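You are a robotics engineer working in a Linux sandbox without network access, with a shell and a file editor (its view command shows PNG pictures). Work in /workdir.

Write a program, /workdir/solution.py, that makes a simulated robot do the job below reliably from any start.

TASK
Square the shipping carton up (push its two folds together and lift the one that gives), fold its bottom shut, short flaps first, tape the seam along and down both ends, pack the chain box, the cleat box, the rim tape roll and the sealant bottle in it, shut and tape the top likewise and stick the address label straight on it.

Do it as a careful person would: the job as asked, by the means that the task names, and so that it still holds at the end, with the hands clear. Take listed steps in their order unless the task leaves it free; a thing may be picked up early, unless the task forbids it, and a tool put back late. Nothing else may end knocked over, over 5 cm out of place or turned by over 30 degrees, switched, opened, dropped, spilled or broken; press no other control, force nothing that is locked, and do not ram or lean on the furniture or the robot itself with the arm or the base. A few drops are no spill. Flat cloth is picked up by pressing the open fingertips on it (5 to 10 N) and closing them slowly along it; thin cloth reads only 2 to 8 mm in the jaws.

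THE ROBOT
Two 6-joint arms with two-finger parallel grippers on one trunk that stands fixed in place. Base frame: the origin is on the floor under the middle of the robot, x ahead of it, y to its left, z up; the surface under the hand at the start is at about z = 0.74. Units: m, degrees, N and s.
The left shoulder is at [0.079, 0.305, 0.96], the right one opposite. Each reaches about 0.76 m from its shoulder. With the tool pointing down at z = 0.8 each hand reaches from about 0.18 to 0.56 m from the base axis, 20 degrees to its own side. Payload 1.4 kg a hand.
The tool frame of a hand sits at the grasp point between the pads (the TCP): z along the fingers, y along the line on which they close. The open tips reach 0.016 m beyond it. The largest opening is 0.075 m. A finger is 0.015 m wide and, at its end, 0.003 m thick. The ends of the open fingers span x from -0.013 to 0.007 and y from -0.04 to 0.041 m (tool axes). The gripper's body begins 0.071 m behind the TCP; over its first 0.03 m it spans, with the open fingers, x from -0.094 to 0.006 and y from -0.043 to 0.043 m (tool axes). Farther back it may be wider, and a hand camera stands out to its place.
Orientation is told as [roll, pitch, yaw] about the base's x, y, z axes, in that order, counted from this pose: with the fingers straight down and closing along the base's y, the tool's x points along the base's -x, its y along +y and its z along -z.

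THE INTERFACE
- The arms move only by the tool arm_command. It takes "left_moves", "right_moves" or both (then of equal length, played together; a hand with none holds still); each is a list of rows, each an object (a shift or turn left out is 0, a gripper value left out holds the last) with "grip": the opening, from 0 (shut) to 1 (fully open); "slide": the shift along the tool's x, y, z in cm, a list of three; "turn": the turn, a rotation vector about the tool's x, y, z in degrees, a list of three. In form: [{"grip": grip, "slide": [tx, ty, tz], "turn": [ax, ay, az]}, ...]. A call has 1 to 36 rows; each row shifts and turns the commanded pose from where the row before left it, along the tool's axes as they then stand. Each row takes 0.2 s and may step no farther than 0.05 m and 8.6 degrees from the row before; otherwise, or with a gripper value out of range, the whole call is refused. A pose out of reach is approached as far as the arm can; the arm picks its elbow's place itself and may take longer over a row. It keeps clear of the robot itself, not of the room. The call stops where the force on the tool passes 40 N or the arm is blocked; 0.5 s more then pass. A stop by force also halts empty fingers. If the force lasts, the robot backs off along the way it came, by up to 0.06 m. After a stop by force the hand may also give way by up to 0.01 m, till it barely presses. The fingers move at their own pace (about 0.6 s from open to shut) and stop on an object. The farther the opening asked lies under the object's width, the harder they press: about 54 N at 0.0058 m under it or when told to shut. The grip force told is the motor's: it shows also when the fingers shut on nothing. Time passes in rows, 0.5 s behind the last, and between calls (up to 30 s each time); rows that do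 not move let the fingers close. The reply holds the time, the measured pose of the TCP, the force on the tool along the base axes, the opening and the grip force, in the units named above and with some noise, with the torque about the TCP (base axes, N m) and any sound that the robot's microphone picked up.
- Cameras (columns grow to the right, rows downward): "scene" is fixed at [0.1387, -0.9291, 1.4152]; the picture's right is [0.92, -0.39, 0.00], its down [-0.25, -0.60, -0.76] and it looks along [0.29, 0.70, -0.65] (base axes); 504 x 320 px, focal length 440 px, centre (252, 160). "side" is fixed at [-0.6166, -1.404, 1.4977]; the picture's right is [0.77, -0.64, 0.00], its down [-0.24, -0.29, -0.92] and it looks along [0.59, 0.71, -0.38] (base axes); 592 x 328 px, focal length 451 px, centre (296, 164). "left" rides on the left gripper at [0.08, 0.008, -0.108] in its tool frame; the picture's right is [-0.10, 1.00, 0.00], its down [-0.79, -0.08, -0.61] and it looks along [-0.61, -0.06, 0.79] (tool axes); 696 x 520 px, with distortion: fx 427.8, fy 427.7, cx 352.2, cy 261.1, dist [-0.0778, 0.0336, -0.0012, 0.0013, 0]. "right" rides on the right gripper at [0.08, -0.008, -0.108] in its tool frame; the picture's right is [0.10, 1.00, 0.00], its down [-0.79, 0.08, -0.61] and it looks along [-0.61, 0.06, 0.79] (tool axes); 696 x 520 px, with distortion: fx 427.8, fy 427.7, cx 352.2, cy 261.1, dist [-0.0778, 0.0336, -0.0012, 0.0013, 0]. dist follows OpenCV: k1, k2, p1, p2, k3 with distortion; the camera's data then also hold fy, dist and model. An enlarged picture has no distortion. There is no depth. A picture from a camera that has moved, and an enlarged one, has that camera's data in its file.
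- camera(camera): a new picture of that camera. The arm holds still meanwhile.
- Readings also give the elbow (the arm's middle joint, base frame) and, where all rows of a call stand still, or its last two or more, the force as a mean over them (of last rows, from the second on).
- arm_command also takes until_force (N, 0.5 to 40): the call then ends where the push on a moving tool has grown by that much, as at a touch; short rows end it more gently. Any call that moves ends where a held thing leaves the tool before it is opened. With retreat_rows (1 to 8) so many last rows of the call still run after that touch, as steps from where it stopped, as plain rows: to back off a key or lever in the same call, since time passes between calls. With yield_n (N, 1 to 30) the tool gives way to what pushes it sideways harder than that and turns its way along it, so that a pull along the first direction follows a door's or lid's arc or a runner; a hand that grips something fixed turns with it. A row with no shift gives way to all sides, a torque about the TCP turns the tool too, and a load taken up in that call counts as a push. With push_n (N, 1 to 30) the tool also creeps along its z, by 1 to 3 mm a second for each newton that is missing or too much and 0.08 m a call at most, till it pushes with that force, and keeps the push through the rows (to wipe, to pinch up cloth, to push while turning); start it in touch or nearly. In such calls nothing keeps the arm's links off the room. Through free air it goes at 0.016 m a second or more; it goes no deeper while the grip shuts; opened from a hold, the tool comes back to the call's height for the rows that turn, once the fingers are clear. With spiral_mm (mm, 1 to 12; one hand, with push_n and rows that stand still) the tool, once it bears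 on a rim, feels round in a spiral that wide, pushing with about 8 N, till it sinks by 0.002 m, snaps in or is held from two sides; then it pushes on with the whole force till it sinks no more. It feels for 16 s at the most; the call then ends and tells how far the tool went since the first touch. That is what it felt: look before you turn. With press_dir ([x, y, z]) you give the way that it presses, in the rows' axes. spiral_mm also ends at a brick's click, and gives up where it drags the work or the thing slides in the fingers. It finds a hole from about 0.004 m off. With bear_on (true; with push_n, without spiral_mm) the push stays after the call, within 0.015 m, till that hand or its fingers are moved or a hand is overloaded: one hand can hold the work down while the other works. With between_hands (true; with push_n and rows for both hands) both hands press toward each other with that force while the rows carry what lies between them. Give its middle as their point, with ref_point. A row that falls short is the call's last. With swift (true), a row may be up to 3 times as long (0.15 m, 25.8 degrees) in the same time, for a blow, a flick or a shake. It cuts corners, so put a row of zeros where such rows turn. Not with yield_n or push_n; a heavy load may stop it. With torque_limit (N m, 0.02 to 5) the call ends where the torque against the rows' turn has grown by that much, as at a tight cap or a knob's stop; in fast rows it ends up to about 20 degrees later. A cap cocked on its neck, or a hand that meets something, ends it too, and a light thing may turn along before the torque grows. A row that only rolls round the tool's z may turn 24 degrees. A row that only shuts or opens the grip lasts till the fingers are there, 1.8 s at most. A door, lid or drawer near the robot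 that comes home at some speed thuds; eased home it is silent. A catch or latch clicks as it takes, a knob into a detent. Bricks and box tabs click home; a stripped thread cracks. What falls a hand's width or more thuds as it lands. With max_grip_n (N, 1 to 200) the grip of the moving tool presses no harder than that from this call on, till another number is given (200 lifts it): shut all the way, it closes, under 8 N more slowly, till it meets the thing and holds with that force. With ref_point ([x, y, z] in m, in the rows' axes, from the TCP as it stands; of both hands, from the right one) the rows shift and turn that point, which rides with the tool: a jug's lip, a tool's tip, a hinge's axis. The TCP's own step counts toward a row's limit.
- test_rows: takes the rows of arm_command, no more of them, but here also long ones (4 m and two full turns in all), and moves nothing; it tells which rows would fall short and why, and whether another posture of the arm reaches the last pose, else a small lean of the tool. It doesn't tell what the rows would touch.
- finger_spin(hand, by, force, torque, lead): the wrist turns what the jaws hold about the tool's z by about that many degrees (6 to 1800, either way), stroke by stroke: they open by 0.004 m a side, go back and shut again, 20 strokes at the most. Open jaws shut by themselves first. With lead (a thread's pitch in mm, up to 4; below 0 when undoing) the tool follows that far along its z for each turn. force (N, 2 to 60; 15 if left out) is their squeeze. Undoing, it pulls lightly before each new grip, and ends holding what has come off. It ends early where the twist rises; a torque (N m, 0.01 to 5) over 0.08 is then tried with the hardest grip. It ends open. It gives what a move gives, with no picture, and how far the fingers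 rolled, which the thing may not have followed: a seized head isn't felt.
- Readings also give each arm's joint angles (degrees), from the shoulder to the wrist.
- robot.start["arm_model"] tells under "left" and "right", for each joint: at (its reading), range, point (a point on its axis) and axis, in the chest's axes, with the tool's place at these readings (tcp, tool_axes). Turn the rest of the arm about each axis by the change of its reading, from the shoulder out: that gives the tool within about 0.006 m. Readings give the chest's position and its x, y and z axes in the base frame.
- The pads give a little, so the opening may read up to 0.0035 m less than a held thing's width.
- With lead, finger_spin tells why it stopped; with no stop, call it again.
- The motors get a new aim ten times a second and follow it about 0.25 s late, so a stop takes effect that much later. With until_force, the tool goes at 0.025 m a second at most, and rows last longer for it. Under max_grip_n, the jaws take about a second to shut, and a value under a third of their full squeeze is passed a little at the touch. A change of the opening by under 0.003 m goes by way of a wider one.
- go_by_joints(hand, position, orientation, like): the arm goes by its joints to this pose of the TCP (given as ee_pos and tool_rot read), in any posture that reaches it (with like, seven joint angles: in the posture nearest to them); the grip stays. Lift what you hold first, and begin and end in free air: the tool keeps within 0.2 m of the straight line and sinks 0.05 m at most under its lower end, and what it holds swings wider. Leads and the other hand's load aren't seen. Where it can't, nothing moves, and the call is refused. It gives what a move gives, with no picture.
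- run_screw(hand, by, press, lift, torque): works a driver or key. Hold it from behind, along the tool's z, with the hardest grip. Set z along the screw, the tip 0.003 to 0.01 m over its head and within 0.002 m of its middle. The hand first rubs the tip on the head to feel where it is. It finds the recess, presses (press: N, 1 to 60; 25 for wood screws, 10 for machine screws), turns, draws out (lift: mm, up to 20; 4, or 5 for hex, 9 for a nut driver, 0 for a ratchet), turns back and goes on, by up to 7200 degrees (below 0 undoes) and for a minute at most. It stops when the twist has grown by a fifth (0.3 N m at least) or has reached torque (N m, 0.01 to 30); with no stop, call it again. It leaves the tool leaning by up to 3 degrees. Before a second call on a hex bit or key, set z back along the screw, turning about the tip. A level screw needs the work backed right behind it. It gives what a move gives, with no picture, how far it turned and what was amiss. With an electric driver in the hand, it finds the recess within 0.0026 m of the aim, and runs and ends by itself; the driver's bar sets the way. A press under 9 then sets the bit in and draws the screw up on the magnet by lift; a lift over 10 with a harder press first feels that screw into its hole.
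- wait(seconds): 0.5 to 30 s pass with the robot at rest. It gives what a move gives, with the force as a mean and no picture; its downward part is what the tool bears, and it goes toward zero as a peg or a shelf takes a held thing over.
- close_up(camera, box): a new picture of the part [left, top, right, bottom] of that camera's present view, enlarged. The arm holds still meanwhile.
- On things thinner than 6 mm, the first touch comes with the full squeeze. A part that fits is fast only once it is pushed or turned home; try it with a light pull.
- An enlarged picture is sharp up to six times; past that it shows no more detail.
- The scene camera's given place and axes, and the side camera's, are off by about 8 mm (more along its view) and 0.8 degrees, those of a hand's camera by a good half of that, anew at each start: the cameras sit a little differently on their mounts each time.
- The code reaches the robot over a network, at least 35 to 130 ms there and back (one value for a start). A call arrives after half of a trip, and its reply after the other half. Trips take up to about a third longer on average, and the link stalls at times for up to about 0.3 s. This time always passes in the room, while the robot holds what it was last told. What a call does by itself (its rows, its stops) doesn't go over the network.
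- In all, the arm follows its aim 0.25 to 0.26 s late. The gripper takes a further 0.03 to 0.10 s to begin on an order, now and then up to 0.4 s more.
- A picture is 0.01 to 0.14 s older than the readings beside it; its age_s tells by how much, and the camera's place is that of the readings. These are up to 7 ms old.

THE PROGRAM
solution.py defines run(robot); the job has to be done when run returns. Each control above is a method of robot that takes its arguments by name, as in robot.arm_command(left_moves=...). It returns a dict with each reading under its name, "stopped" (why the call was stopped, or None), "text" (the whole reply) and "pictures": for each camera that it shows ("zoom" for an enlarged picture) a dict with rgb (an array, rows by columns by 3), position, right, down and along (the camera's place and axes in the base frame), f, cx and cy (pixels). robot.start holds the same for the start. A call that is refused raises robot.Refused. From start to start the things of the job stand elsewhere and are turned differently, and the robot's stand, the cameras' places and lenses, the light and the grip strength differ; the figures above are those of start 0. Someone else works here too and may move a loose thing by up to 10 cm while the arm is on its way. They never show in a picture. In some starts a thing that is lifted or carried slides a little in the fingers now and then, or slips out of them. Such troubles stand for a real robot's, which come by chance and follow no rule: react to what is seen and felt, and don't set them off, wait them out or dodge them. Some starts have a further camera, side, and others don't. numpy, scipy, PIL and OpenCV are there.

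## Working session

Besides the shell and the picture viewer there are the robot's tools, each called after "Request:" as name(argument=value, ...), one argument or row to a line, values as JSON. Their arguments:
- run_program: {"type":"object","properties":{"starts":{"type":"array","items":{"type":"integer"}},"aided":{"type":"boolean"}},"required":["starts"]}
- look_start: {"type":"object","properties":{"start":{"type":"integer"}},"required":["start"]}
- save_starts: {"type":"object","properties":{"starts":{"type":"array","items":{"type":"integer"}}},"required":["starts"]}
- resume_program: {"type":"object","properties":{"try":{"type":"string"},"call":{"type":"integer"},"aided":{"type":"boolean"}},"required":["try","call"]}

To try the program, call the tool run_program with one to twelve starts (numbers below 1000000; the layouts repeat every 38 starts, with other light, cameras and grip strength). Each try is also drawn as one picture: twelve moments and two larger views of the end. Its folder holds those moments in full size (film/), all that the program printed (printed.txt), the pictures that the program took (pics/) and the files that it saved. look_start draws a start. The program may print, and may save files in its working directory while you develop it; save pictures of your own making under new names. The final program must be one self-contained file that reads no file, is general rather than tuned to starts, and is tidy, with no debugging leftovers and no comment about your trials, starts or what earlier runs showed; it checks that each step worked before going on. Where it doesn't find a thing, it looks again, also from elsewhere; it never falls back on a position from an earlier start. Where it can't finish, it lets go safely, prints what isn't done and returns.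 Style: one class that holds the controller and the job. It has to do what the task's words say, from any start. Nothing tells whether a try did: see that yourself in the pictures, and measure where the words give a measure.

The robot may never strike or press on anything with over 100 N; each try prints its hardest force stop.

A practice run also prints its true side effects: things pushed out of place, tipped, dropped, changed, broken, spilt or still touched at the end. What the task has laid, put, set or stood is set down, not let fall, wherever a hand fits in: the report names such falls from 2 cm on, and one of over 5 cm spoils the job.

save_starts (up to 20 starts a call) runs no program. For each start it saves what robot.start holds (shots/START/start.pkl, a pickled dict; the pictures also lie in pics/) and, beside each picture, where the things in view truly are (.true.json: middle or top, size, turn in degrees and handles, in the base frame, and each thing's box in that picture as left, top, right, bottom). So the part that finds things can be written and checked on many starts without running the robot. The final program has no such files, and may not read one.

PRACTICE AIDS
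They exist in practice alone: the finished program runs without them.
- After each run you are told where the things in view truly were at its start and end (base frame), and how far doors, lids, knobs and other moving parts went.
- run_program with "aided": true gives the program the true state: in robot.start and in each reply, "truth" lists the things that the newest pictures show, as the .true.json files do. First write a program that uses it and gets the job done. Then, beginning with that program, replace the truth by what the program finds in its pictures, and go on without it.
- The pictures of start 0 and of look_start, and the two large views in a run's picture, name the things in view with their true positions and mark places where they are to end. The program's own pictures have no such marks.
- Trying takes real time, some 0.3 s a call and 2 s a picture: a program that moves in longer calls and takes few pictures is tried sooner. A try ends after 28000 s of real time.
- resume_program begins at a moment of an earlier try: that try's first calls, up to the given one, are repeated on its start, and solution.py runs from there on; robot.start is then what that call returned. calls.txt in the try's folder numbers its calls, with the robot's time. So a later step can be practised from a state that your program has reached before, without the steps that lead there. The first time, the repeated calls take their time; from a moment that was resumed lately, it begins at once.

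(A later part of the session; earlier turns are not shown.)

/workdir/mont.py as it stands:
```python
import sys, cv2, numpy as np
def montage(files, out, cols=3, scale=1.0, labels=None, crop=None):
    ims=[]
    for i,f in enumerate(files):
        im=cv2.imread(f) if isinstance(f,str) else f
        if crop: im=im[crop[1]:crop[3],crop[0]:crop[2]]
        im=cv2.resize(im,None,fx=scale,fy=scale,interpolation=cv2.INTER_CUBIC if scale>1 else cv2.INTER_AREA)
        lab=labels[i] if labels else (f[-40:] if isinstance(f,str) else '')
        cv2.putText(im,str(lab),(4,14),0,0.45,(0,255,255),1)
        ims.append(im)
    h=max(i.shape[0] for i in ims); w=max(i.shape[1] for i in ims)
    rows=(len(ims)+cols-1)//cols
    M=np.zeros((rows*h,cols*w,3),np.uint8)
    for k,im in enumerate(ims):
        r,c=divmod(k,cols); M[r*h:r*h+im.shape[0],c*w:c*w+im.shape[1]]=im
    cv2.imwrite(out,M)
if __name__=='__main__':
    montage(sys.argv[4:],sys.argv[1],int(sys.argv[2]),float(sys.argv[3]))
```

```bash
cd /workdir && sed -n '1581,1848p;1934,1997p' job.py
```

```text
    # ---- the tape gun ----

    def gun_grasp(self, pose, side=0, lean=25, twist=0, cant=0):
        """A grasp on the handle of the lying gun; as they close, the jaws turn the gun by twist and roll it by cant."""
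        hold, opening = tool(side, lean, 0, 0), 0.05 if cant else SPAN
        axes = turn(Z, pose[3] + twist) @ turn(X, cant) @ hold
        at, way = np.r_[pose[:2], TABLE + 0.029] + turn(Z, pose[3]) @ GUN_GRASP + axes @ TIP, axes[:, 2] * 0.08
        worth = self.fit('right', [(at, axes), (at - way, axes), (at + Z * 0.06, axes)], hand_balls(opening),
                         [part[1:] for part in self.obstacles('tape gun')])
        return SimpleNamespace(hand='right', name='tape gun', worth=worth, pose=(at, axes), home=None, way=way, width=0.022, opening=opening,
                               play=0.04, squeeze=200, cargo=np.c_[(GUN_BALLS[:, :3] - GUN_GRASP) @ hold, GUN_BALLS[:, 3]],
                               load=(4.5, (X * 0.02 - GUN_GRASP) @ hold))

    def working_grasp(self, pose):
        return max((self.gun_grasp(pose, twist=twist) for twist in range(0, 25, 4)), key=lambda grasp: min(grasp.worth, 2))

    def gun_yard(self, yaw):
        """A pose of the gun that is well inside the table and well within reach."""
        return np.array([max(self.front + 0.12, 0.39), -0.47, TABLE + 0.029, yaw, 0, 0])

    def pass_yard(self):
        """Carries the gun, level and low, to where it is swung up and down, for it can be picked up again from there."""
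        point, axes = self.gun_grasp(self.gun_yard(60)).pose
        self.travel('right', point + Z * 0.07 + axes @ (self.point['right'] - TIP), axes)

    def topplings(self, standing):
        """Ways to take the gun that stands on its edge by its roll, and to tip it in the yard so that it comes to lie on its plate."""
        balls, others = standing[:3] + GUN_BALLS[:, :3] @ axes_of(standing).T, self.obstacles('tape gun')
        boxes, middle, body = stack([*zip(*others), *bounds('tape gun', standing)[-2:]]), balls[3], hand_balls(SPAN)
        for lean, camera, cant, behind in itertools.product(range(-48, 49, 8), (0, 180), (0, -16, 16), (0, 0.022)):
            hold = tool(standing[3], lean, 0, camera)
            held, axes = middle - hold[:, 2] * 0.018 - heading(standing[3]) * behind, turn(heading(standing[3]), cant) @ hold
            at, way = held + (axes[:, 2] - hold[:, 2]) * 0.018, axes[:, 2] * 0.08
            cargo = np.c_[(balls - held) @ hold + TIP, GUN_BALLS[:, 3]]
            grasp = SimpleNamespace(hand='right', name='tape gun', pose=(at, axes), home=None, way=way, width=0.054, opening=SPAN, play=SPAN,
                                    squeeze=200, cargo=cargo, load=(4.5, cargo[3, :3]))
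            worth = min(self.fit('right', [(at, axes), (at - way, axes), (at + Z * 0.06, axes)], body, boxes), 3)
            for yaw in range(-140, 191, 30) if worth > -4 else []:
                tipped = turn(Z, yaw) @ turn(X, -np.sign(standing[5]) * 42) @ turn(Z, -standing[3])
                roll = np.r_[(self.gun_yard(yaw)[:3] + tipped @ (middle - standing[:3]))[:2], TABLE + 0.018 + (middle[2] - TABLE) * cos(42)]
                point, axes = roll + tipped @ (held - middle), tipped @ hold
                if self.fit('right', [(point + by, axes) for by in (NONE, Z * 0.06, -axes[:, 2] * 0.08)], body, others) > 0:
                    yield worth - abs(cant) / 16 - abs(lean) / 60 - behind * 40 - abs(yaw - 40) / 60, grasp, (point, axes)

    def carryings(self, lying):
        """Ways to take the gun that lies on its plate by its handle, and to lay it at home or else in the yard."""
        places = [(0, self.gun_home), *((2 + abs(yaw - 40) / 30, self.gun_yard(yaw)) for yaw in range(-110, 221, 30))]
        for style in GUN_STYLES:
            worth, grasp = max(((min(grasp.worth, 3) - (abs(twist) + 2 * abs(cant)) / 40, grasp) for twist in (0, -25, 25)
                                for cant in (0, -15, 15, -30, 30) for grasp in [self.gun_grasp(lying, *style, twist, cant)]), key=lambda pair: pair[0])
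            for cost, pose in places:
                there = self.gun_grasp(pose, *style, 12 * (not cost))
                if min(grasp.worth, there.worth) > -1:
                    yield worth + min(there.worth, 3) / 3 - cost, grasp, there.pose

    def fetch_gun(self):
        """Takes the gun in whatever way the hand can, and lays it better than it lay; tells whether that could be done."""
        pose = self.things['tape gun']
        options = list(self.topplings(pose) if pose[5] else self.carryings(pose))
        if options:
            _, grasp, home = max(options, key=lambda option: option[0])
            grasp.home = home
            self.take(grasp)
            self.put_back('right')
        return bool(options)

    def take_gun(self):
        self.work_with('right', TIP)
        for _ in range(5):
            pose = self.look_for('tape gun')
            grasp, home = self.working_grasp(pose), self.working_grasp(self.gun_home)
            if grasp.worth > min(home.worth, 2) - 3 and not pose[5]:
                grasp.home = home.pose
                self.take(grasp)
                self.pass_yard()
                return self.work_with('right', (ROLLER - GUN_GRASP) @ GUN_HOLD)
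            if not self.fetch_gun():
                break
        raise Trouble('the tape gun lies out of reach')

    def tidy_gun(self):
        """Sees to it that the gun lies where it was found; tells whether it does."""
        for _ in range(4):
            off = self.look_for('tape gun') - self.gun_home
            if np.linalg.norm(off[:2]) < 0.04 and abs(wrap(off[3])) < 25 and not off[5]:
                return True
            if not self.fetch_gun():
                break
        return False

    def gun_at(self, along, up, tilt):
        """Pose of the roller over the seam, from the middle of the carton's top; the handle leads by tilt."""
        top, seam = self.carton
        way = heading(seam)
        x, y = -Z * cos(tilt) - way * sin(tilt), Z * sin(tilt) - way * cos(tilt)
        return top + Z * up + way * along, np.column_stack([x, y, cross(x, y)]) @ GUN_HOLD

    def hold_down(self):
        """Presses both long flaps shut with the open fingers of the left hand, toward the far end of the seam."""
        top, seam = self.carton
        at, axes = top + Z * 0.008 + heading(seam) * 0.05, tool(seam, -40, 0, 0)
        self.travel('left', at + Z * 0.07, axes, grip=0.7)
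        self.move({'left': [(at + Z * up, axes, -(Z + heading(seam) / 7) * force) for up, force in ((0.03, 0), (0.016, 5), (0.008, 9), (0, 14))]},
                  step=0.005)
        if self.pose('left')[0][2] > at[2] + 0.012:
            raise Trouble('the long flaps do not lie flat')
        self.things['carton'][11:] = 90

    def brace(self, along, aside, lean, force):
        """Holds the shut carton down with a fingertip of the left hand, this far along and beside the seam."""
        top, seam = self.carton
        at, axes = top + Z * 0.009 + heading(seam) * along + heading(seam - 90) * aside, tool(seam, *lean)
        self.lift_off('left')
        self.travel('left', at + Z * 0.025, axes, grip=0)
        self.move({'left': [(at, axes), (at, axes, -Z * force)]}, step=0.006)
        return self.goal['left']

    def lift_off(self, hand):
        at, axes = self.pose(hand)
        self.move({hand: [(at, axes), (at - axes[:, 2] * 0.05, axes)]}, step=0.01)

    def sight_roller(self):
        """Shows the roller to the camera of the hand that holds the flaps, and gives how far it is read to be from where it is seen."""
        top, seam = self.carton
        self.travel('right', *self.gun_at(-LONG - ROLLER_RADIUS, 0.04, 15))
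        self.settle('right')
        view, aside = self.picture('left'), heading(seam - 90)
        across, up = np.arange(-0.06, 0.06, 0.0005), np.arange(0.07, -0.03, -0.0005)
        spots = pixels(view, self.camera_place(view), top - heading(seam) * LONG + across[:, None] * aside + up[:, None, None] * Z)
        band = np.pad(np.ones((20, 100), np.float32), ((0, 10), (8, 8)))
        _, match, _, (left, row) = cv2.minMaxLoc(cv2.matchTemplate(sample(colour_map(view, 'orange'), spots), band, cv2.TM_CCOEFF))
        edge = 146 + gaussian_filter1d(sample(colour_map(view, 'brown'), spots)[:, 70:170].mean(1), 1.5, order=1)[146:160].argmax()
        shade = np.log(sample(view.rgb, spots)[edge + 5:edge + 17].mean((0, 2)) + 5)
        slit = (gaussian_filter1d(shade, 8) - gaussian_filter1d(shade, 1.5))[80:160]
        middle = across[80 + slit.argmax()] * (slit.max() > 0.1)
        seen = [across[left + 58] - middle, up[row + 20] - up[edge] + ROLLER_RADIUS]
        off = np.array([aside, Z]) @ (self.pose('right')[0] - top) - seen
        if match < 0.4 * band.var() * band.size or np.abs(off).max() > 0.025:
            raise Trouble('the tape gun does not sit in the hand as it should')
        return off @ [aside, Z]

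    def lay_strip(self):
        """Tapes the seam from half way up the near end to half way down the far end, while the left hand holds the carton."""
        def lead(along, up, tilt, force=NONE, within=1.):
            """Leads the roller on, and learns from where it gets to where the carton's faces are and how the arm strays."""
            (at, axes), normal = self.gun_at(along, up, tilt), unit(force) if force.any() else NONE
            for _ in range(4):
                self.move({'right': [(at + face + stray, axes, force)], 'left': [(*hold[:2], hold[2] - way * max(0.6 * force @ way, -2))]},
                          step=0.004)
                miss = self.pose('right')[0] - at - face
                sunk = miss @ normal
                miss -= normal * sunk
                if np.linalg.norm(miss) > 0.035:
                    raise Trouble('the tape gun is caught')
                face[:] += normal * np.clip(sunk, -0.006, 0.006) * (np.linalg.norm(miss) < 0.015 and within == 1)
                stray[:] = np.clip(stray - normal * (stray @ normal) - 0.6 * miss, -0.015, 0.015)
                if np.linalg.norm(miss - aside * (miss @ aside)) < within:
                    break

        def roll(length, press=1., within=1., tilt=None):
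            """Presses the roller on at this length of the tape's way from the seam's middle, or else holds it just clear of that spot."""
            side, down, tilt = np.sign(length), abs(length) - edge, tilt or blend(GUN_TILTS, length)[0]
            off = ROLLER_RADIUS + 0.005 * (not press)
            if down > 0:
                lead(side * (edge + off), BOARD / 2 - down, tilt, -way * side * 5 * press, within)
            else:
                lead(length, BOARD / 2 + off, tilt, -Z * 7 * press, within)

        def unrolls(*lengths):
            """Rolls through these lengths, and tells whether tape has been heard to come off the roll."""
            for length in lengths:
                roll(length)
            if 'snap' in self.heard:
                raise Trouble('the tape has torn')
            return 'rip' in self.heard

        def hop(start, end):
            """Goes round a corner in the air, for a roller that pressed there would be thrown off."""
            roll(start, 0)
            lead(np.sign(start) * (edge + ROLLER_RADIUS + 0.007), BOARD / 2 + ROLLER_RADIUS + 0.006, blend(GUN_TILTS, start)[0])
            roll(end, 0, 0.004)
            self.heard = ''
            roll(end, 0.5, 0.004)

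        def take_round(corner):
            """Rolls up to a corner, lands beyond it and rolls back toward it till the tape follows."""
            for skip in (0.004, 0.002, 0.0005):
                roll(corner - skip, 1, 0.003)
                hop(corner - skip, corner + 0.016)
                for beyond in (0.016, 0.01, skip + 0.001):
                    if unrolls(corner + beyond):
                        break
                self.heard = ''
                if unrolls(corner + 0.026, corner + 0.046):
                    return
                hop(corner + 0.046, corner - 0.025)
            raise Trouble('the tape does not follow round the corner')

        way, aside, edge = heading(self.carton[1]), heading(self.carton[1] - 90), LONG + BOARD / 2
        self.take_gun()
        self.hold_down()
        hold, face, stray = self.goal['left'], self.sight_roller(), np.zeros(3)
        at, axes = self.gun_at(-edge - ROLLER_RADIUS - 0.025, -0.044, 15)
        self.travel('right', at + face, axes)
        self.heard = ''
        for _ in range(3):
            roll(-edge - 0.045, 0, 0.004)
            if unrolls(-edge - 0.045, -edge - 0.027, -edge - 0.009):
                break
            roll(-edge - 0.009, 0)
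        else:
            raise Trouble('the tape does not stick')
        take_round(-edge)
        roll(-0.04)
        hold, self.heard = self.brace(*BRACES[0]), ''
        if not unrolls(0, 0.035, 0.07):
            raise Trouble('the tape does not follow the roller')
        hold = self.brace(*BRACES[1])
        take_round(edge)
        roll(edge + 0.053, 1, 0.005)
        for tilt in (35, 27, 20):
            if 'snap' not in self.heard:
                roll(edge + 0.053, tilt=tilt)
        self.strips += 1
        self.go('right', *self.gun_at(edge + 0.05, -0.04, 25), step=0.008)
        self.lift_off('left')
        self.rest('left')
        self.pass_yard()
        self.put_back('right')

    def taped(self):
        """Whether the tape, which is redder than the board beside it or else glares, shows along the shut seam and on both ends."""
        if min(self.look_at_carton()[11:]) < 75 or self.things['carton'][5]:
            return False
        top, seam = self.carton
        strip = np.array([[along, 0, 0.002] for along in np.linspace(-0.085, 0.085, 12)]
                         + [[side * (LONG + 0.002), 0, -down] for side in (-1, 1) for down in (0.018, 0.03)])
        normals = np.array([Z] * 12 + [-X, -X, X, X]) @ turn(Z, seam).T
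        points, views, shown, seen = top + strip @ turn(Z, seam).T, [], False, False
        for hand, leg in (('right', 13), ('left', 15)):
            self.rest(HANDS[hand == 'left'])
            wall = points[leg] + block([0], (-0.055, 0, 0.055), (0.01, -0.01, -0.03)) @ turn(Z, seam).T
            views += self.peer(hand, np.vstack([points[5], wall]), views, facing=normals[leg])
        for view in views + self.overviews(solids('carton', self.things['carton'])[0]):
            place = self.camera_place(view)
            spots = pixels(view, place, points[:, None] + np.outer((0, -0.052, 0.052), heading(seam - 90)))
            rays = place[0] - points
            facing = ((rays * normals).sum(1) > 0.2 * np.linalg.norm(rays, axis=1)) & (sample(view.free, spots) > 250).all(1)
            red, light = (sample(cv2.blur(image.astype(np.float32), (3, 3)), spots) for image in (view.tint[0], view.rgb[..., 2]))
            shown |= facing & ((red[:, 0] > red[:, 1:].mean(1) + 0.05) | (light[:, 0] > 1.1 * light[:, 1:].max(1)))
            seen |= facing
        return not (seen & ~shown).any()

    def tape(self):
        """Lays strips till one covers the seam and both ends."""
        while not self.strips or not self.taped():
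            if self.strips == 3:
                self.undone.append('tape a seam all the way')
                break
            self.ready(4)
            self.lay_strip()
        if not self.tidy_gun():
            self.undone.append('put the tape gun back in its place')
        self.strips = 0

    # ---- the label ----

    @property
    def back_off(self, hand):
        """Opens the jaws if they pinch something, and draws the hand back and up; out of the carton, straight up."""
        point, axes, _ = self.goal[hand]
        ways = [Z * 0.05]
        if hand not in self.held and not (hand == 'left' and self.laying):
            self.unload(hand)
            ways.insert(0, -axes[:, 2] * 0.04)
            if self.reading[hand + '_grasp_force'] > 3 and self.opening(hand) > 0.001:
                self.grip(hand, self.opening(hand) / SPAN + 0.2)
        if 'carton' in self.things and (np.abs((point - self.carton[0]) @ turn(Z, self.carton[1]))[:2] < [LONG, SHORT]).all():
            ways = [Z * 0.03] * int((self.carton[0][2] + FLAP + 0.07 - point[2]) / 0.03)
        for by in ways:
            if self.margin(hand, [(self.goal[hand][0] + by, axes)]) > 2:
                with contextlib.suppress(Trouble):
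                    self.shift(hand, by, step=0.015)

    def let_go(self):
        """Eases off, puts back what the hands hold and takes them away."""
        with contextlib.suppress(Trouble):
            self.move({hand: [self.pose(hand)] for hand in HANDS}, step=0.01)
        for hand in HANDS:
            self.back_off(hand)
        for hand in sorted(HANDS, key=lambda hand: hand in self.held):
            if hand in self.held:
                self.put_back(hand)
            self.rest(hand)

    def steps(self):
        short, long = functools.partial(self.ready, 2), functools.partial(self.ready, 4)
        return [('look over the table', self.survey), ('make room', self.clear), ('square the carton up', self.square),
                ('stand it on its head', self.ready), ('fold the short bottom flaps', short), ('fold the long bottom flaps', long),
                ('tape the bottom', self.tape), ('turn the carton over', self.turn_over),
                *((f'pack the {name}', functools.partial(self.pack, name)) for name in GOODS),
                ('fold the short top flaps', short), ('fold the long top flaps', long), ('tape the top', self.tape),
                ('stick the label on', self.label)]

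    def attempt(self, title, step):
        """Tries a step a few times, clearing up after each failure; tells whether it is done."""
        for count in range(10):
            self.failures = min(count, 5)
            try:
                if self.failures:
                    self.let_go()
                    self.find_lost()
                step()
                return True
            except MISHAPS as trouble:
                print(f'Trying to {title}: {trouble}')
        return False

    def run(self):
        steps = self.steps()
        while steps and self.attempt(*steps[0]):
            steps.pop(0)
        for _ in range(3):
            with contextlib.suppress(*MISHAPS):
                self.let_go()
                break
        self.undone += [title for title, _ in steps]
        print('Not done: ' + ', '.join(self.undone) if self.undone else 'The carton is packed, taped and labelled.')


def run(robot):
    Packer(robot).run()
```

```bash
cd /workdir && ls runs/088_start247/pics/*.png | sed 's/.*\///; s/.png//' | sort -n | awk -F_ '$1>870 && $1<935' | tr '\n' ' '; echo; sed -n 864,900p runs/088_start247/calls.txt | awk '{printf "%s:%s:%s  ", $1,$2,$4}'; P=runs/088_start247/pics; python3 mont.py tmp/m247.png 3 0.7 $(ls $P/*.png | sed 's/.*\///; s/.png//' | sort -n | awk -F_ -v P=$P '$1>=860 && $1<915 {print P"/"$0".png"}' | head -12)
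```

```text
872_left 873_right 874_zoom 875_zoom 891_left 894_right 895_zoom 896_zoom 901_right 902_zoom 903_zoom 905_right 932_right 933_zoom 934_zoom 
864:1870.5:arm_command  865:1873.8:arm_command  866:1874.6:go_by_joints  867:1878.8:arm_command  868:1879.6:go_by_joints  869:1883.2:arm_command  870:1884.4:arm_command  871:1884.5:camera  872:1884.7:close_up  873:1884.9:close_up  874:1893.4:arm_command  875:1893.5:camera  876:1901.9:arm_command  877:1902.0:camera  878:1902.2:close_up  879:1902.3:close_up  880:1911.5:arm_command  881:1911.5:camera  882:1917.1:arm_command  883:1918.3:arm_command  884:1919.7:arm_command  885:1926.8:arm_command  886:1930.0:arm_command  887:1930.1:camera  888:1930.5:close_up  889:1930.6:close_up  890:1939.7:arm_command  891:1939.8:camera  892:1946.7:arm_command  893:1946.8:camera  894:1947.0:close_up  895:1947.2:close_up  896:1954.3:arm_command  897:1954.4:camera  898:1960.5:arm_command  899:1961.8:arm_command  900:1963.2:arm_command  
```

View /workdir/tmp/m247.png

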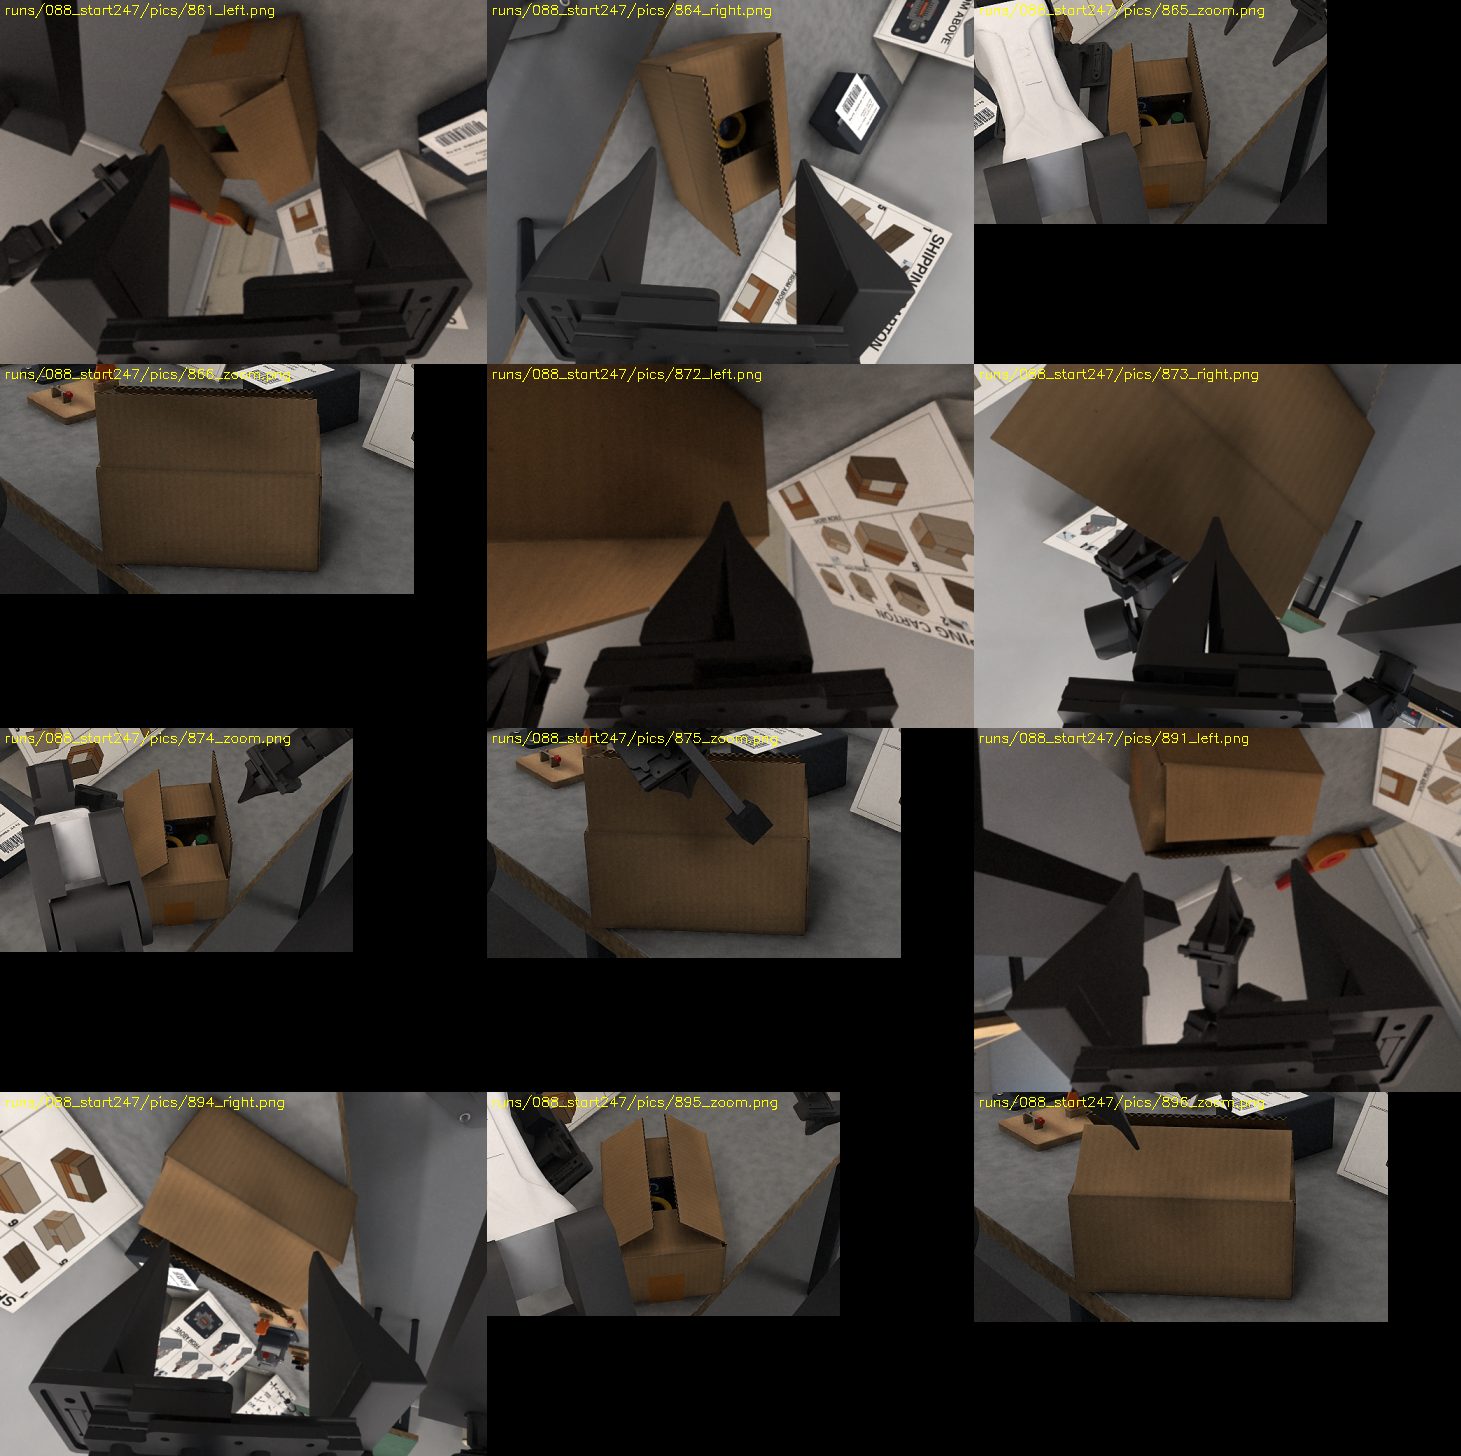

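```bash
cd /workdir && P=runs/088_start247/pics; L=$(ls $P/*.png | sed 's/.*\///; s/.png//' | sort -n | awk -F_ -v P=$P '$1>=930 {print P"/"$0".png"}' | head -12); echo $L; python3 mont.py tmp/m247.png 3 0.7 $L
```

```text
runs/088_start247/pics/932_right.png runs/088_start247/pics/933_zoom.png runs/088_start247/pics/934_zoom.png runs/088_start247/pics/936_right.png runs/088_start247/pics/939_right.png runs/088_start247/pics/940_zoom.png runs/088_start247/pics/941_zoom.png runs/088_start247/pics/943_right.png runs/088_start247/pics/949_right.png runs/088_start247/pics/950_zoom.png runs/088_start247/pics/951_zoom.png runs/088_start247/pics/953_right.png
```

View /workdir/tmp/m247.png

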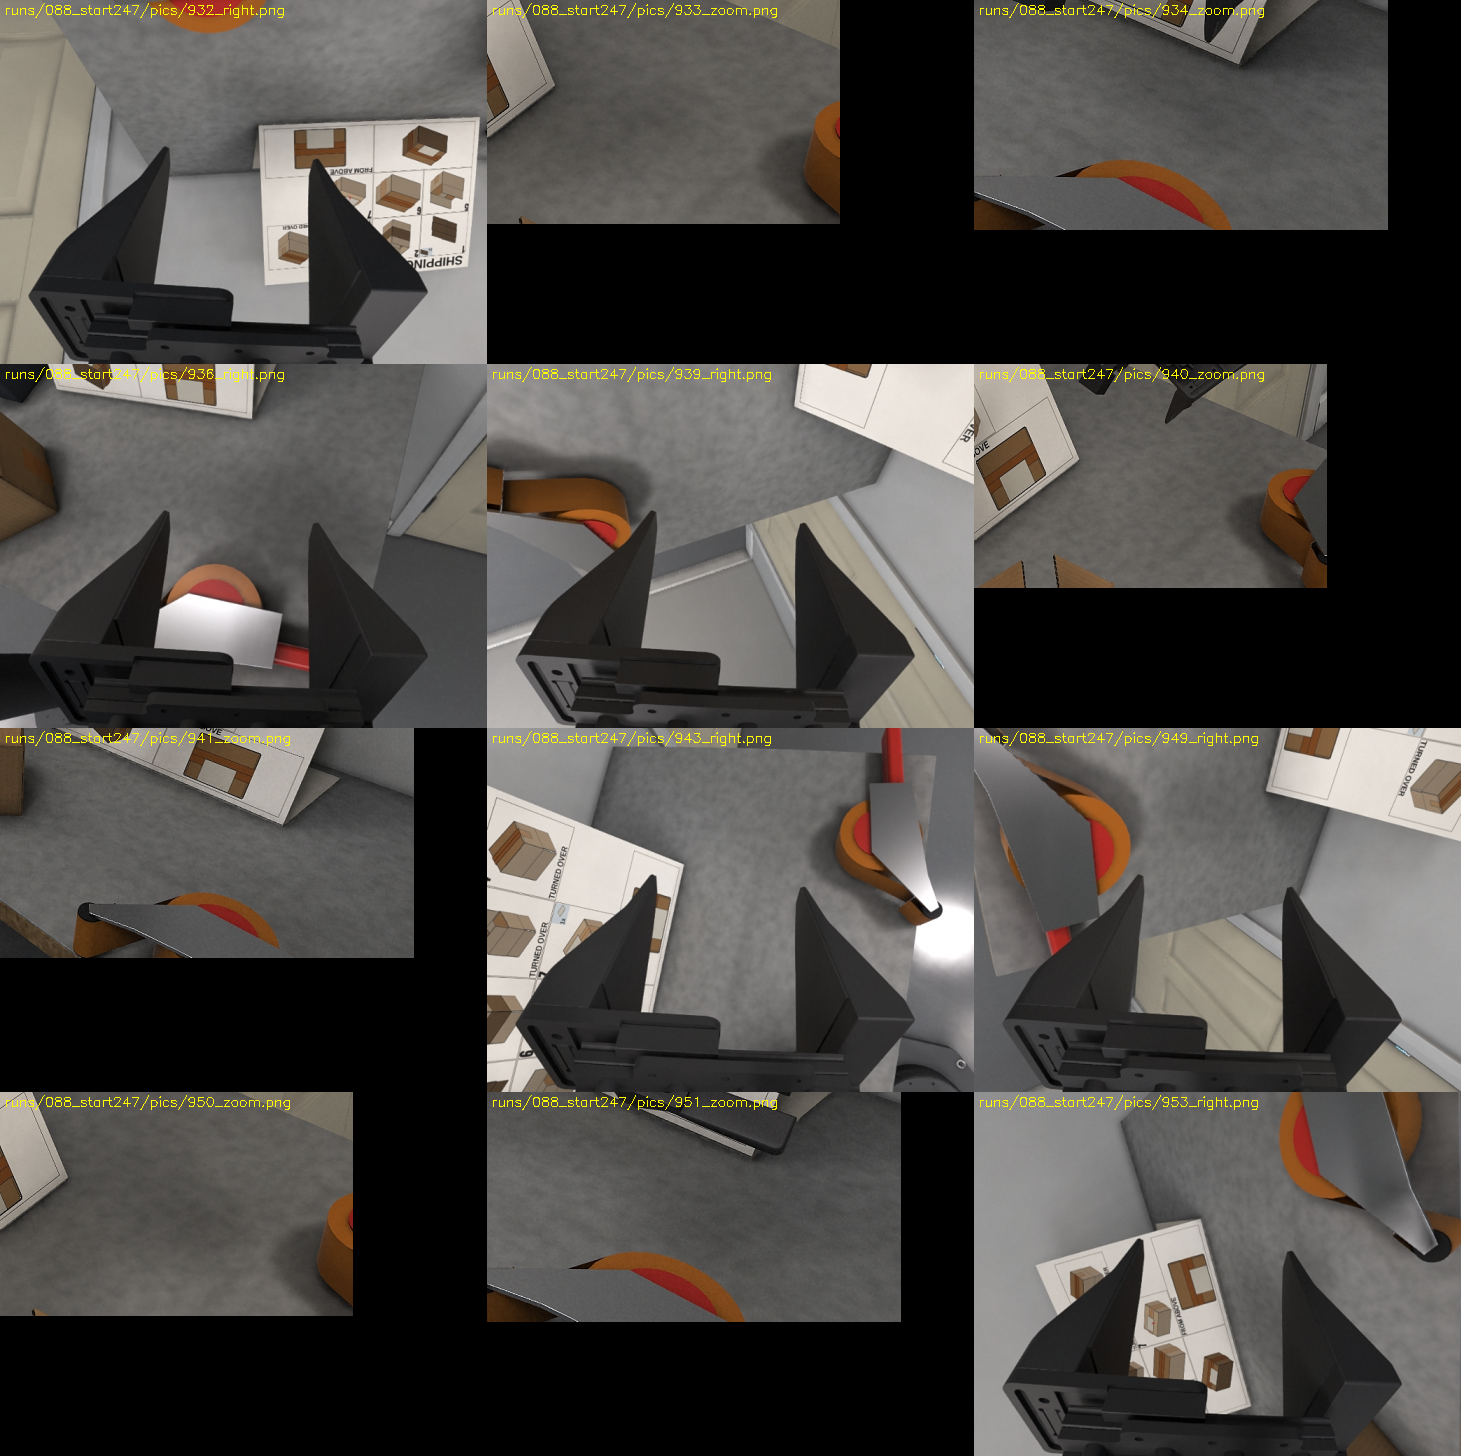

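```bash
cd /workdir && cat dev.py; cat off.py | head -60; cat tmp/solution_dev*.py 2>/dev/null | head -20; cat runs/087_start232/solution.py
```

```text
"""practice wrapper: logging, truth, resume"""
import os; os.environ['OMP_NUM_THREADS']=os.environ['OPENBLAS_NUM_THREADS']='1'
import sys,time,pickle,traceback,copy; sys.path.insert(0,'/workdir')
from job import *
import job
cv2.setNumThreads(1)
np.set_printoptions(precision=3,suppress=True,linewidth=200)
_log=open('log.txt','w')
_tr=open('trace.txt','w')
def trace(*a): _tr.write(' '.join(str(x) for x in a)+'\n'); _tr.flush()
def log(*a): _log.write(' '.join(str(x) for x in a)+'\n'); _log.flush(); trace(*a)
job.print=log
def loads(path):
    out=[]
    with open(path,'rb') as f:
        while True:
            try: out.append(pickle.load(f))
            except EOFError: return out
def dump(name,x):
    with open(name,'ab') as f: pickle.dump(x,f)
mm=lambda v:np.round(np.asarray(v)*1000).astype(int).tolist()
class Dev(Packer):
    spoil=None; loud=(); first=0; last=99; tries=4
    def __init__(s,robot,resume=None,**kw):
        s.truth={}; s.now={}; s.n=0; s.index=0; s.step=''
        super().__init__(robot)
        if resume:
            name,f,*new=resume; s.__dict__.update(pickle.load(open(f'/workdir/runs/{name}/state{f}.pkl','rb'))); s.first=(new or [f])[0]
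            if s.gun_home is None: s.gun_home=s.things.get('tape gun')
            if s.former is None and 'carton' in s.things: s.former=s.things['carton'].copy()
            log('resumed',s.t,robot.start.get('t'))
        s.t0=time.time(); s.__dict__.update(kw); s.learn(robot.start); pickle.dump(robot.start,open('start.pkl','wb'))
    def learn(s,r):
        if 'truth' in r:
            s.now={t['name'].replace('shipping carton ',''):t for t in r['truth']}; s.truth.update(s.now)
    def call(s,control,**kw):
        prev={k:v for k,v in s.reading.items() if k not in('pictures','truth')}; r=super().call(control,**kw); s.n+=1; s.learn(r)
        if (r.get('stopped') and 'left the tool' not in r['stopped']) or 'out of reach' in r.get('text',''): log('   STOP',r['text'].replace('\n',' | ')[:900],*[(h,mm(s.read_pose(h)[0]),np.round(inverse(h,*s.read_pose(h))[0])) for h in HANDS]); dump('stops.pkl',(s.n,control,kw,{k:v for k,v in r.items() if k not in('pictures','truth')},prev,s.sent))
        if control=='go_by_joints': log('   resync',kw['hand'],r.get('stopped'))
        return r
    def steps(s): s.index=s.first; return super().steps()[s.first:s.last+1]
    def attempt(s,title,step):
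        s.t=s.reading['t']; s.step=title
        pickle.dump({k:v for k,v in s.__dict__.items() if k not in('robot','reading','now','loud','last','tries','fits','spoil')},open(f'state{s.index}.pkl','wb'))
        log('== %d %s [call %d, t %.0f, real %.0f, cpu %.0f]'%(s.index,title,s.n,s.t,time.time()-s.t0,time.process_time())); count=[0]
        def wrapped():
            count[0]+=1
            if count[0]>s.tries: raise SystemExit
            try: step()
            except MISHAPS as e: log('   !! TROUBLE',type(e).__name__ if not isinstance(e,Trouble) else '',[f'{f.name}:{f.lineno}' for f in traceback.extract_tb(e.__traceback__) if 'job.py' in f.filename]); s.report('at',HANDS); s.angles(); raise
        ok=super().attempt(title,wrapped); s.angles(); s.index+=1
        if s.index>s.last: s.t=s.reading['t']; pickle.dump({k:v for k,v in s.__dict__.items() if k not in('robot','reading','now','loud','last','tries','fits','spoil')},open(f'state{s.index}.pkl','wb')); log('== end call',s.n)
        return ok
    def let_go(s):
        try: super().let_go()
        except Trouble as e: log('   !! LET_GO',e,[f'{f.name}:{f.lineno}' for f in traceback.extract_tb(e.__traceback__) if 'job.py' in f.filename]); raise
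    def run(s):
        try: super().run()
        except SystemExit: log('gave up')
        except Exception: log(traceback.format_exc())
        import resource; log('finished t %.0f real %.0f cpu %.0f mem %d'%(s.reading['t'],time.time()-s.t0,time.process_time(),resource.getrusage(0).ru_maxrss//1024))
    def line(s,tag,hands):
        t='   [%d] %s'%(s.n,tag)
        for h in hands:
            p,R=s.pose(h); g=s.goal[h]
            t+=' |%s %s e%s a%.0f F%s'%(h[0],mm(p),mm(p-g[0]),np.linalg.norm(turn_between(R,g[1])),np.round(s.felt(h)).astype(int).tolist())+(' w%.0f'%(s.opening(h)*1000) if s.opening(h)>.0005 else '')
        for l in s.reading.get('text','').split('\n'):
            if l and not l.startswith(('t:','left_','right_','chest','left joints','right joints','stops so far','stopped in')): t+=' // '+l[:90]
        return t.replace(', ',' ')
    def report(s,tag,hands): log(s.line(tag,hands))
    def move(s,ways,*a,**kw):
        super().move(ways,*a,**kw); f=sys._getframe(1); names=[]
        while f.f_code.co_name in('go','shift','travel','move','settle','roll','lead','unrolls','hop','take_round','rest','push','<listcomp>'): names.append(f.f_code.co_name); f=f.f_back
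        fn=f.f_code.co_name
        if 'rest' in names or fn=='peer': return
        if s.spoil and s.spoil(s,fn,f): s.spoil=None; raise Trouble('spoilt on purpose')
        if fn=='lay_strip' and s.load['right'][0]>4 and 'right' in ways: return s.gun()
        g=lambda *ks:' '+' '.join('%s%.0f'%(k[0],s.now[k]['now']) for k in ks if k in s.now)
        end='top' if s.index>7 else 'bottom'
        trace(s.line(fn+':%d'%f.f_lineno,ways)+(g('right wall') if fn in('open_up','bend_over') else g(*[k+' '+end+' flap' for k in('left','right','back','front')]) if fn in('fold','hold_down') else ''))
    def angles(s):
        t=' '.join('%s=%.0f'%(k[0]+k.split()[1][0].upper(),v['now']) for k,v in sorted(s.now.items(),key=lambda a:a[0].split()[1:]+a[0].split()[:1]) if 'now' in v and k.split()[0] in('left','right','front','back'))
        c=s.now.get('shipping carton'); log('       ',t,c and (mm(c['centre']),c['yaw'],c['tilt']))
    def view_of(s,camera,picture):
        v=super().view_of(camera,picture); v.n=s.n
        if s.n: dump('views.pkl',(s.n,camera,{k:x for k,x in picture.items() if k!='rgb'},{k:x for k,x in s.reading.items() if k not in('pictures','truth')}))
        return v
    def refine(s,*a,**k):
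        r=super().refine(*a,**k); s.fits=getattr(s,'fits',[])[-20:]+[r]
        f=sys._getframe(1).f_code.co_name
        if f=='<genexpr>' and sys._getframe(2).f_code.co_name=='glance' and (r.share>.5 or (a[1]==s.things[a[0]]).all()): f='glance'
        if f in('glance','check_unmoved','check'):
            s.note(a[0],a[3],[a[1]],()); s.show(f,r,len(a[3]))
        return r
    offset=NONE
    def versus(s,name,pose):
        t=s.truth.get({'tape gun':'red tape gun','flat carton':'shipping carton','carton':'shipping carton','loose label':'address label'}.get(name,name))
        if not t: return ''
        if name=='carton':
            A=axes_of(pose); d=min((pose[:3]+A@(k*SHORT*(Y*cos(pose[7])+X*sin(pose[7]))+Z*(pose[6]+WALL/2)+Y*pose[8]/2)-t['centre'] for k in(1,-1)),key=np.linalg.norm)
        else: d=pose[:3]-t['centre']
        return 'err %s %.1f'%(mm(d-s.offset),0 if name in ROUND else wrap(pose[3]-t['yaw'],180))+(' tilt %s'%t['tilt'] if t.get('tilt') and name!='carton' else '')
    def note(s,name,views,guesses,a):
        dump('finds.pkl',dict(n=s.n,name=name,views=[(v.n,v.camera) for v in views],guesses=guesses,args=a,things=copy.deepcopy(s.things),errors=dict(s.errors),mount=s.mount,fixtures=s.fixtures,truth=s.truth))
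    def show(s,tag,f,n):
        pose=f.pose
        log(('   [%d] %s %s %dv %.2f/%d u%.1f %s %.0f %s %s'%(s.n,tag,f.name,n,f.share,f.visible,1000*f.unsure,mm(pose[:3]),pose[3],np.round(pose[7:]*np.r_[1,1000,1,1,1,1]).astype(int).tolist() if f.name=='carton' else 'TIPPED%s'%pose[4:] if f.name in GOODS and pose[4:].any() else '',s.versus(f.name,pose))).replace(', ',' '))
    def find(s,name,views,guesses,*a):
        s.fits=[]; s.note(name,views,guesses,a); ok=super().find(name,views,guesses,*a)
        s.show('found' if ok else 'MISSED',max(s.fits,key=lambda f:f.worth),len(views)); s.fits=[]
        return ok
    def calibrate(s,*a):
        f=super().calibrate(*a); s.show('calib',f,len(a[1])); return f
    def recalibrate(s,*a):
        super().recalibrate(*a)
        if 'shipping carton' in s.truth: s.offset=(s.things['flat carton'][:3]-s.truth['shipping carton']['centre'])*[1,1,0]
        log('   recalib',mm(s.offset),*[np.round(s.errors[h][[0,1,2,3,4,5,12,13,14]],1).tolist() for h in HANDS]); log('   ',*[k.split()[-2 if 'box' in k else -1]+s.versus(k,p)[3:].replace(', ',' ') for k,p in s.things.items()])
    def map_table(s,v):
        super().map_table(v); log('   front %.3f'%s.front); cv2.imwrite('bare.png',np.clip(s.bare[::-1,::-1]*4000,0,255).astype(np.uint8))
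    def take(s,g):
        log('   take',g.hand,g.name,mm(g.pose[0]),'open',mm(g.opening),'worth %.1f'%getattr(g,'worth',0)); super().take(g)
    def put(s,hand,point,*a,**kw):
        log('   put',hand,s.held[hand].name,mm(point)); super().put(hand,point,*a,**kw)
    def shows_inside(s,name):
        def tracer(f,ev,arg):
            if f.f_code.co_name!='shows_inside' or 'job.py' not in f.f_code.co_filename: return None
            if ev=='return' and 'window' in f.f_locals:
                L=f.f_locals; v=L['view']; k=(np.linalg.norm(L['place'][0]-L['floor'].mean(0))/v.focal[0])**2*1e6
                top,seam=s.carton; w=lambda t:mm((np.array(t['centre'])+s.offset-np.r_[top[:2],TABLE])@np.column_stack([heading(seam),heading(seam-90),Z]))
                log(('   [%d] inside %s %s %dv %s | %s'%(s.n,name,arg,len(L['views']),[int(k*((colour_map(v,SHAPES[g][0])>.3)&(L['window']*v.free>0)).sum()) for g in GOODS],
                    ' '.join('%s%s %.0f/%s'%(g[:2],w(s.now[g]),wrap(s.now[g]['yaw']-seam,180),s.now[g].get('tilt',0)) for g in GOODS if g in s.now and max(np.abs(w(s.now[g])))<110))).replace(', ',' '))
            return tracer
        sys.settrace(tracer)
        try: return super().shows_inside(name)
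        finally: sys.settrace(None)
    def true_roller(s):
        g=s.now.get('red tape gun')
        if not g: return None
        c=np.array(g['centre']); h=np.array(g['handles'][0]); G0=s.pose('right')[1]@GUN_HOLD.T
        gz=G0[:,2]; v=h-c; v=unit(v-gz*(v@gz)); gx=turn(gz,-np.degrees(np.arctan2(.017,.09)))@-v
        return c+np.column_stack([gx,cross(gz,gx),gz])@ROLLER+s.offset
    def gun(s):
        r=s.true_roller(); top,seam=s.carton; f=lambda p:mm([(p-top)@heading(seam),(p-top)@heading(seam-90),p[2]-top[2]]); F=s.felt('right')
        trace(('   [%d] roller goal %s read %s true %s F %s %s'%(s.n,f(s.goal['right'][0]),f(s.pose('right')[0]),None if r is None else f(r),np.round([F@heading(seam),F@heading(seam-90),F[2]]).astype(int).tolist(),''.join(l[6:] for l in s.reading['text'].split('\n') if 'heard' in l))).replace(', ',' ')+' L%.0f'%(1000*np.linalg.norm(s.sent['left'][0]-s.read_pose('left')[0]))+(' C%s %.1f/%s'%(f(np.array(s.now['shipping carton']['centre'])+s.offset)[:2],s.now['shipping carton']['yaw'],s.now['shipping carton'].get('tilt')) if 'shipping carton' in s.now else ''))
    def taped(s):
        def tracer(f,ev,arg):
            if f.f_code.co_name!='taped' or 'job.py' not in f.f_code.co_filename: return None
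            if ev=='return' and 'seen' in f.f_locals: L=f.f_locals; log('   tape',''.join('#' if a else 'x' if b else '.' for a,b in zip(L['shown'],L['seen'])))
            return tracer
        sys.settrace(tracer)
        try: return super().taped()
        finally: sys.settrace(None)
    def sight_roller(s):
        def tracer(f,ev,arg):
            if f.f_code.co_name!='sight_roller' or 'job.py' not in f.f_code.co_filename: return None
            if ev=='return' and 'off' in f.f_locals:
                L=f.f_locals; log('   [%d] sight match %.2f seen %s off %s edge %s slit %.2f at %s'%(s.n,L['match']/L['band'].var()/L['band'].size,mm(L['seen']),mm(L['off']),mm(L['up'][L['edge']]),L['slit'].max(),mm(L['middle']))); s.gun()
                cv2.imwrite('sight%d.png'%s.n,sample(L['view'].rgb,L['spots'])[...,::-1])
            return tracer
        sys.settrace(tracer)
        try: return super().sight_roller()
        finally: sys.settrace(None)

def layout(robot):
    import json,glob
    c=[t for t in robot.start['truth'] if t['name']=='shipping carton'][0]['centre']
    def d(n):
        t=[t for t in json.load(open(f'/workdir/shots/{n}/pics/000_scene.true.json'))['things'] if t['name']=='shipping carton'][0]
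        return np.linalg.norm(np.array(t['centre'])-c)
    return min(range(38),key=d)

def which(robot,*options):
    t=robot.start['t']
    return min(options,key=lambda o:abs(pickle.load(open(f'/workdir/runs/{o[0]}/state{o[1]}.pkl','rb'))['t']-t))
"""offline helpers"""
import sys,pickle,time,json,glob; sys.path.insert(0,'/workdir'); sys.path.insert(0,'/workdir/tmp')
from job import *
from lay import things
np.set_printoptions(precision=4,suppress=True,linewidth=200)
def fake(start): return Packer(SimpleNamespace(start=start))
def draw(P,view,items,scale=1,cmap=None):
    im=view.rgb[...,::-1].copy() if cmap is None else np.dstack([(colour_map(view,cmap)*255).astype(np.uint8)]*3)
    for c in cv2.findContours(255-view.free,cv2.RETR_LIST,cv2.CHAIN_APPROX_NONE)[0]: cv2.polylines(im,[c],True,(255,255,0),1)
    for name,pose in items:
        pl=P.camera_place(view); cs,parts=solids(name,pose); r=render(view.free.shape,pixels(view,pl,cs),cs,parts,pl[0])
        for c in cv2.findContours((r==2).astype(np.uint8),cv2.RETR_LIST,cv2.CHAIN_APPROX_NONE)[0]: cv2.polylines(im,[c],True,(255,0,255),1)
        for p in P.sight(name,pose,view,.004,P.obstacles(name)).at: cv2.circle(im,tuple(np.round(p).astype(int)),1,(0,255,0),-1)
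    return cv2.resize(im,None,fx=scale,fy=scale,interpolation=cv2.INTER_AREA)
def sheet(ims,cols,out='/workdir/tmp/m.png'):
    h=max(i.shape[0] for i in ims); w=max(i.shape[1] for i in ims); S=np.zeros((h*-(-len(ims)//cols),w*cols,3),np.uint8)
    for k,i in enumerate(ims): S[k//cols*h:k//cols*h+i.shape[0],k%cols*w:k%cols*w+i.shape[1]]=i
    cv2.imwrite(out,S)
def loads(path):
    out=[]
    with open(path,'rb') as f:
        while True:
            try: out.append(pickle.load(f))
            except EOFError: return out
class Rec:
    """a run's finds and views, offline"""
    def __init__(s,run):
        s.d=f'/workdir/runs/{run}'; s.finds=loads(s.d+'/finds.pkl'); s.metas=loads(s.d+'/views.pkl'); st=int(run.split('start')[1])
        try: s.start=pickle.load(open(s.d+'/start.pkl','rb'))
        except FileNotFoundError: s.start=pickle.load(open(f'/workdir/shots/{st}/start.pkl','rb'))
        s.P=fake(s.start); files=sorted(glob.glob(f'{s.d}/pics/*.png'),key=lambda f:int(f.split('/')[-1].split('_')[0])); files=[f for f in files if '/000_' not in f]
        s.metas=[m for k,m in enumerate(s.metas) if sum(o[0]==m[0] for o in s.metas)==1]; s.files=files
    def view(s,n,cam):
        P=s.P
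        if n==0: P.reading=s.start; return P.view_of(cam,s.start['pictures'][cam])
        k=[k for k,m in enumerate(s.metas) if m[0]==n and m[1]==cam][0]; _,_,meta,P.reading=s.metas[k]
        f=sorted(glob.glob(f'{s.d}/pics/*.png'),key=lambda f:int(f.split('/')[-1].split('_')[0]))[k-len(s.metas)]
        return P.view_of(cam,dict(meta,rgb=cv2.imread(f)[...,::-1].copy()))
    def pick(s,name=None,n=None,k=0):
        f=[f for f in s.finds if name in(None,f['name']) and n in(None,f['n'])][k]; P=s.P
        P.errors=dict(f['errors']); P.mount=dict(f['mount']); P.things={k:v.copy() for k,v in f['things'].items()}; P.fixtures=f['fixtures']
        f['v']=[s.view(*v) for v in f['views']]
        return f
def crop(P,view,name,pose,size=220,cmap=None,pad=1.5,lines=True):
    pl=P.camera_place(view); cs,parts=solids(name,pose); sp=pixels(view,pl,cs); H,W=view.free.shape
    c=(sp.max(0)+sp.min(0))/2; half=max(np.ptp(sp,axis=0).max()/2*pad,12)
    if not(0<c[0]<W and 0<c[1]<H): return None
    k=size/2/half; M=np.array([[k,0,size/2-k*c[0]],[0,k,size/2-k*c[1]]])
    src=view.rgb[...,::-1].copy() if cmap is None else np.dstack([(colour_map(view,cmap)*255).astype(np.uint8)]*3)
    im=cv2.warpAffine(src,M,(size,size),flags=cv2.INTER_LINEAR); T=lambda p:p@M[:,:2].T+M[:,2]
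    if lines:
        r=render((size,size),T(sp),cs,parts,pl[0])
        for q in cv2.findContours((r==2).astype(np.uint8),cv2.RETR_LIST,cv2.CHAIN_APPROX_NONE)[0]: cv2.polylines(im,[q],True,(255,0,255),1)
        s=P.sight(name,pose,view,.004,P.obstacles(name))
        for p in (T(s.at) if len(s.at) else []): cv2.circle(im,tuple(np.round(p).astype(int)),1,(0,255,0),-1)
        cv2.putText(im,'%d/%d'%(len(s.at),s.visible),(2,12),0,.45,(0,255,255),1)
    return im
def tpose(f,name):
    t=f['truth'][{'tape gun':'red tape gun'}.get(name,name)]; return np.r_[t['centre'],t['yaw'],0,0]
import sys; sys.path.insert(0,'/workdir')
from dev import *
def run(robot):
    Dev(robot,tries=4).run()
import sys; sys.path.insert(0,'/workdir')
from dev import *
def run(robot):
    Dev(robot,tries=4,last=11 if layout(robot)==4 else 6).run()
```

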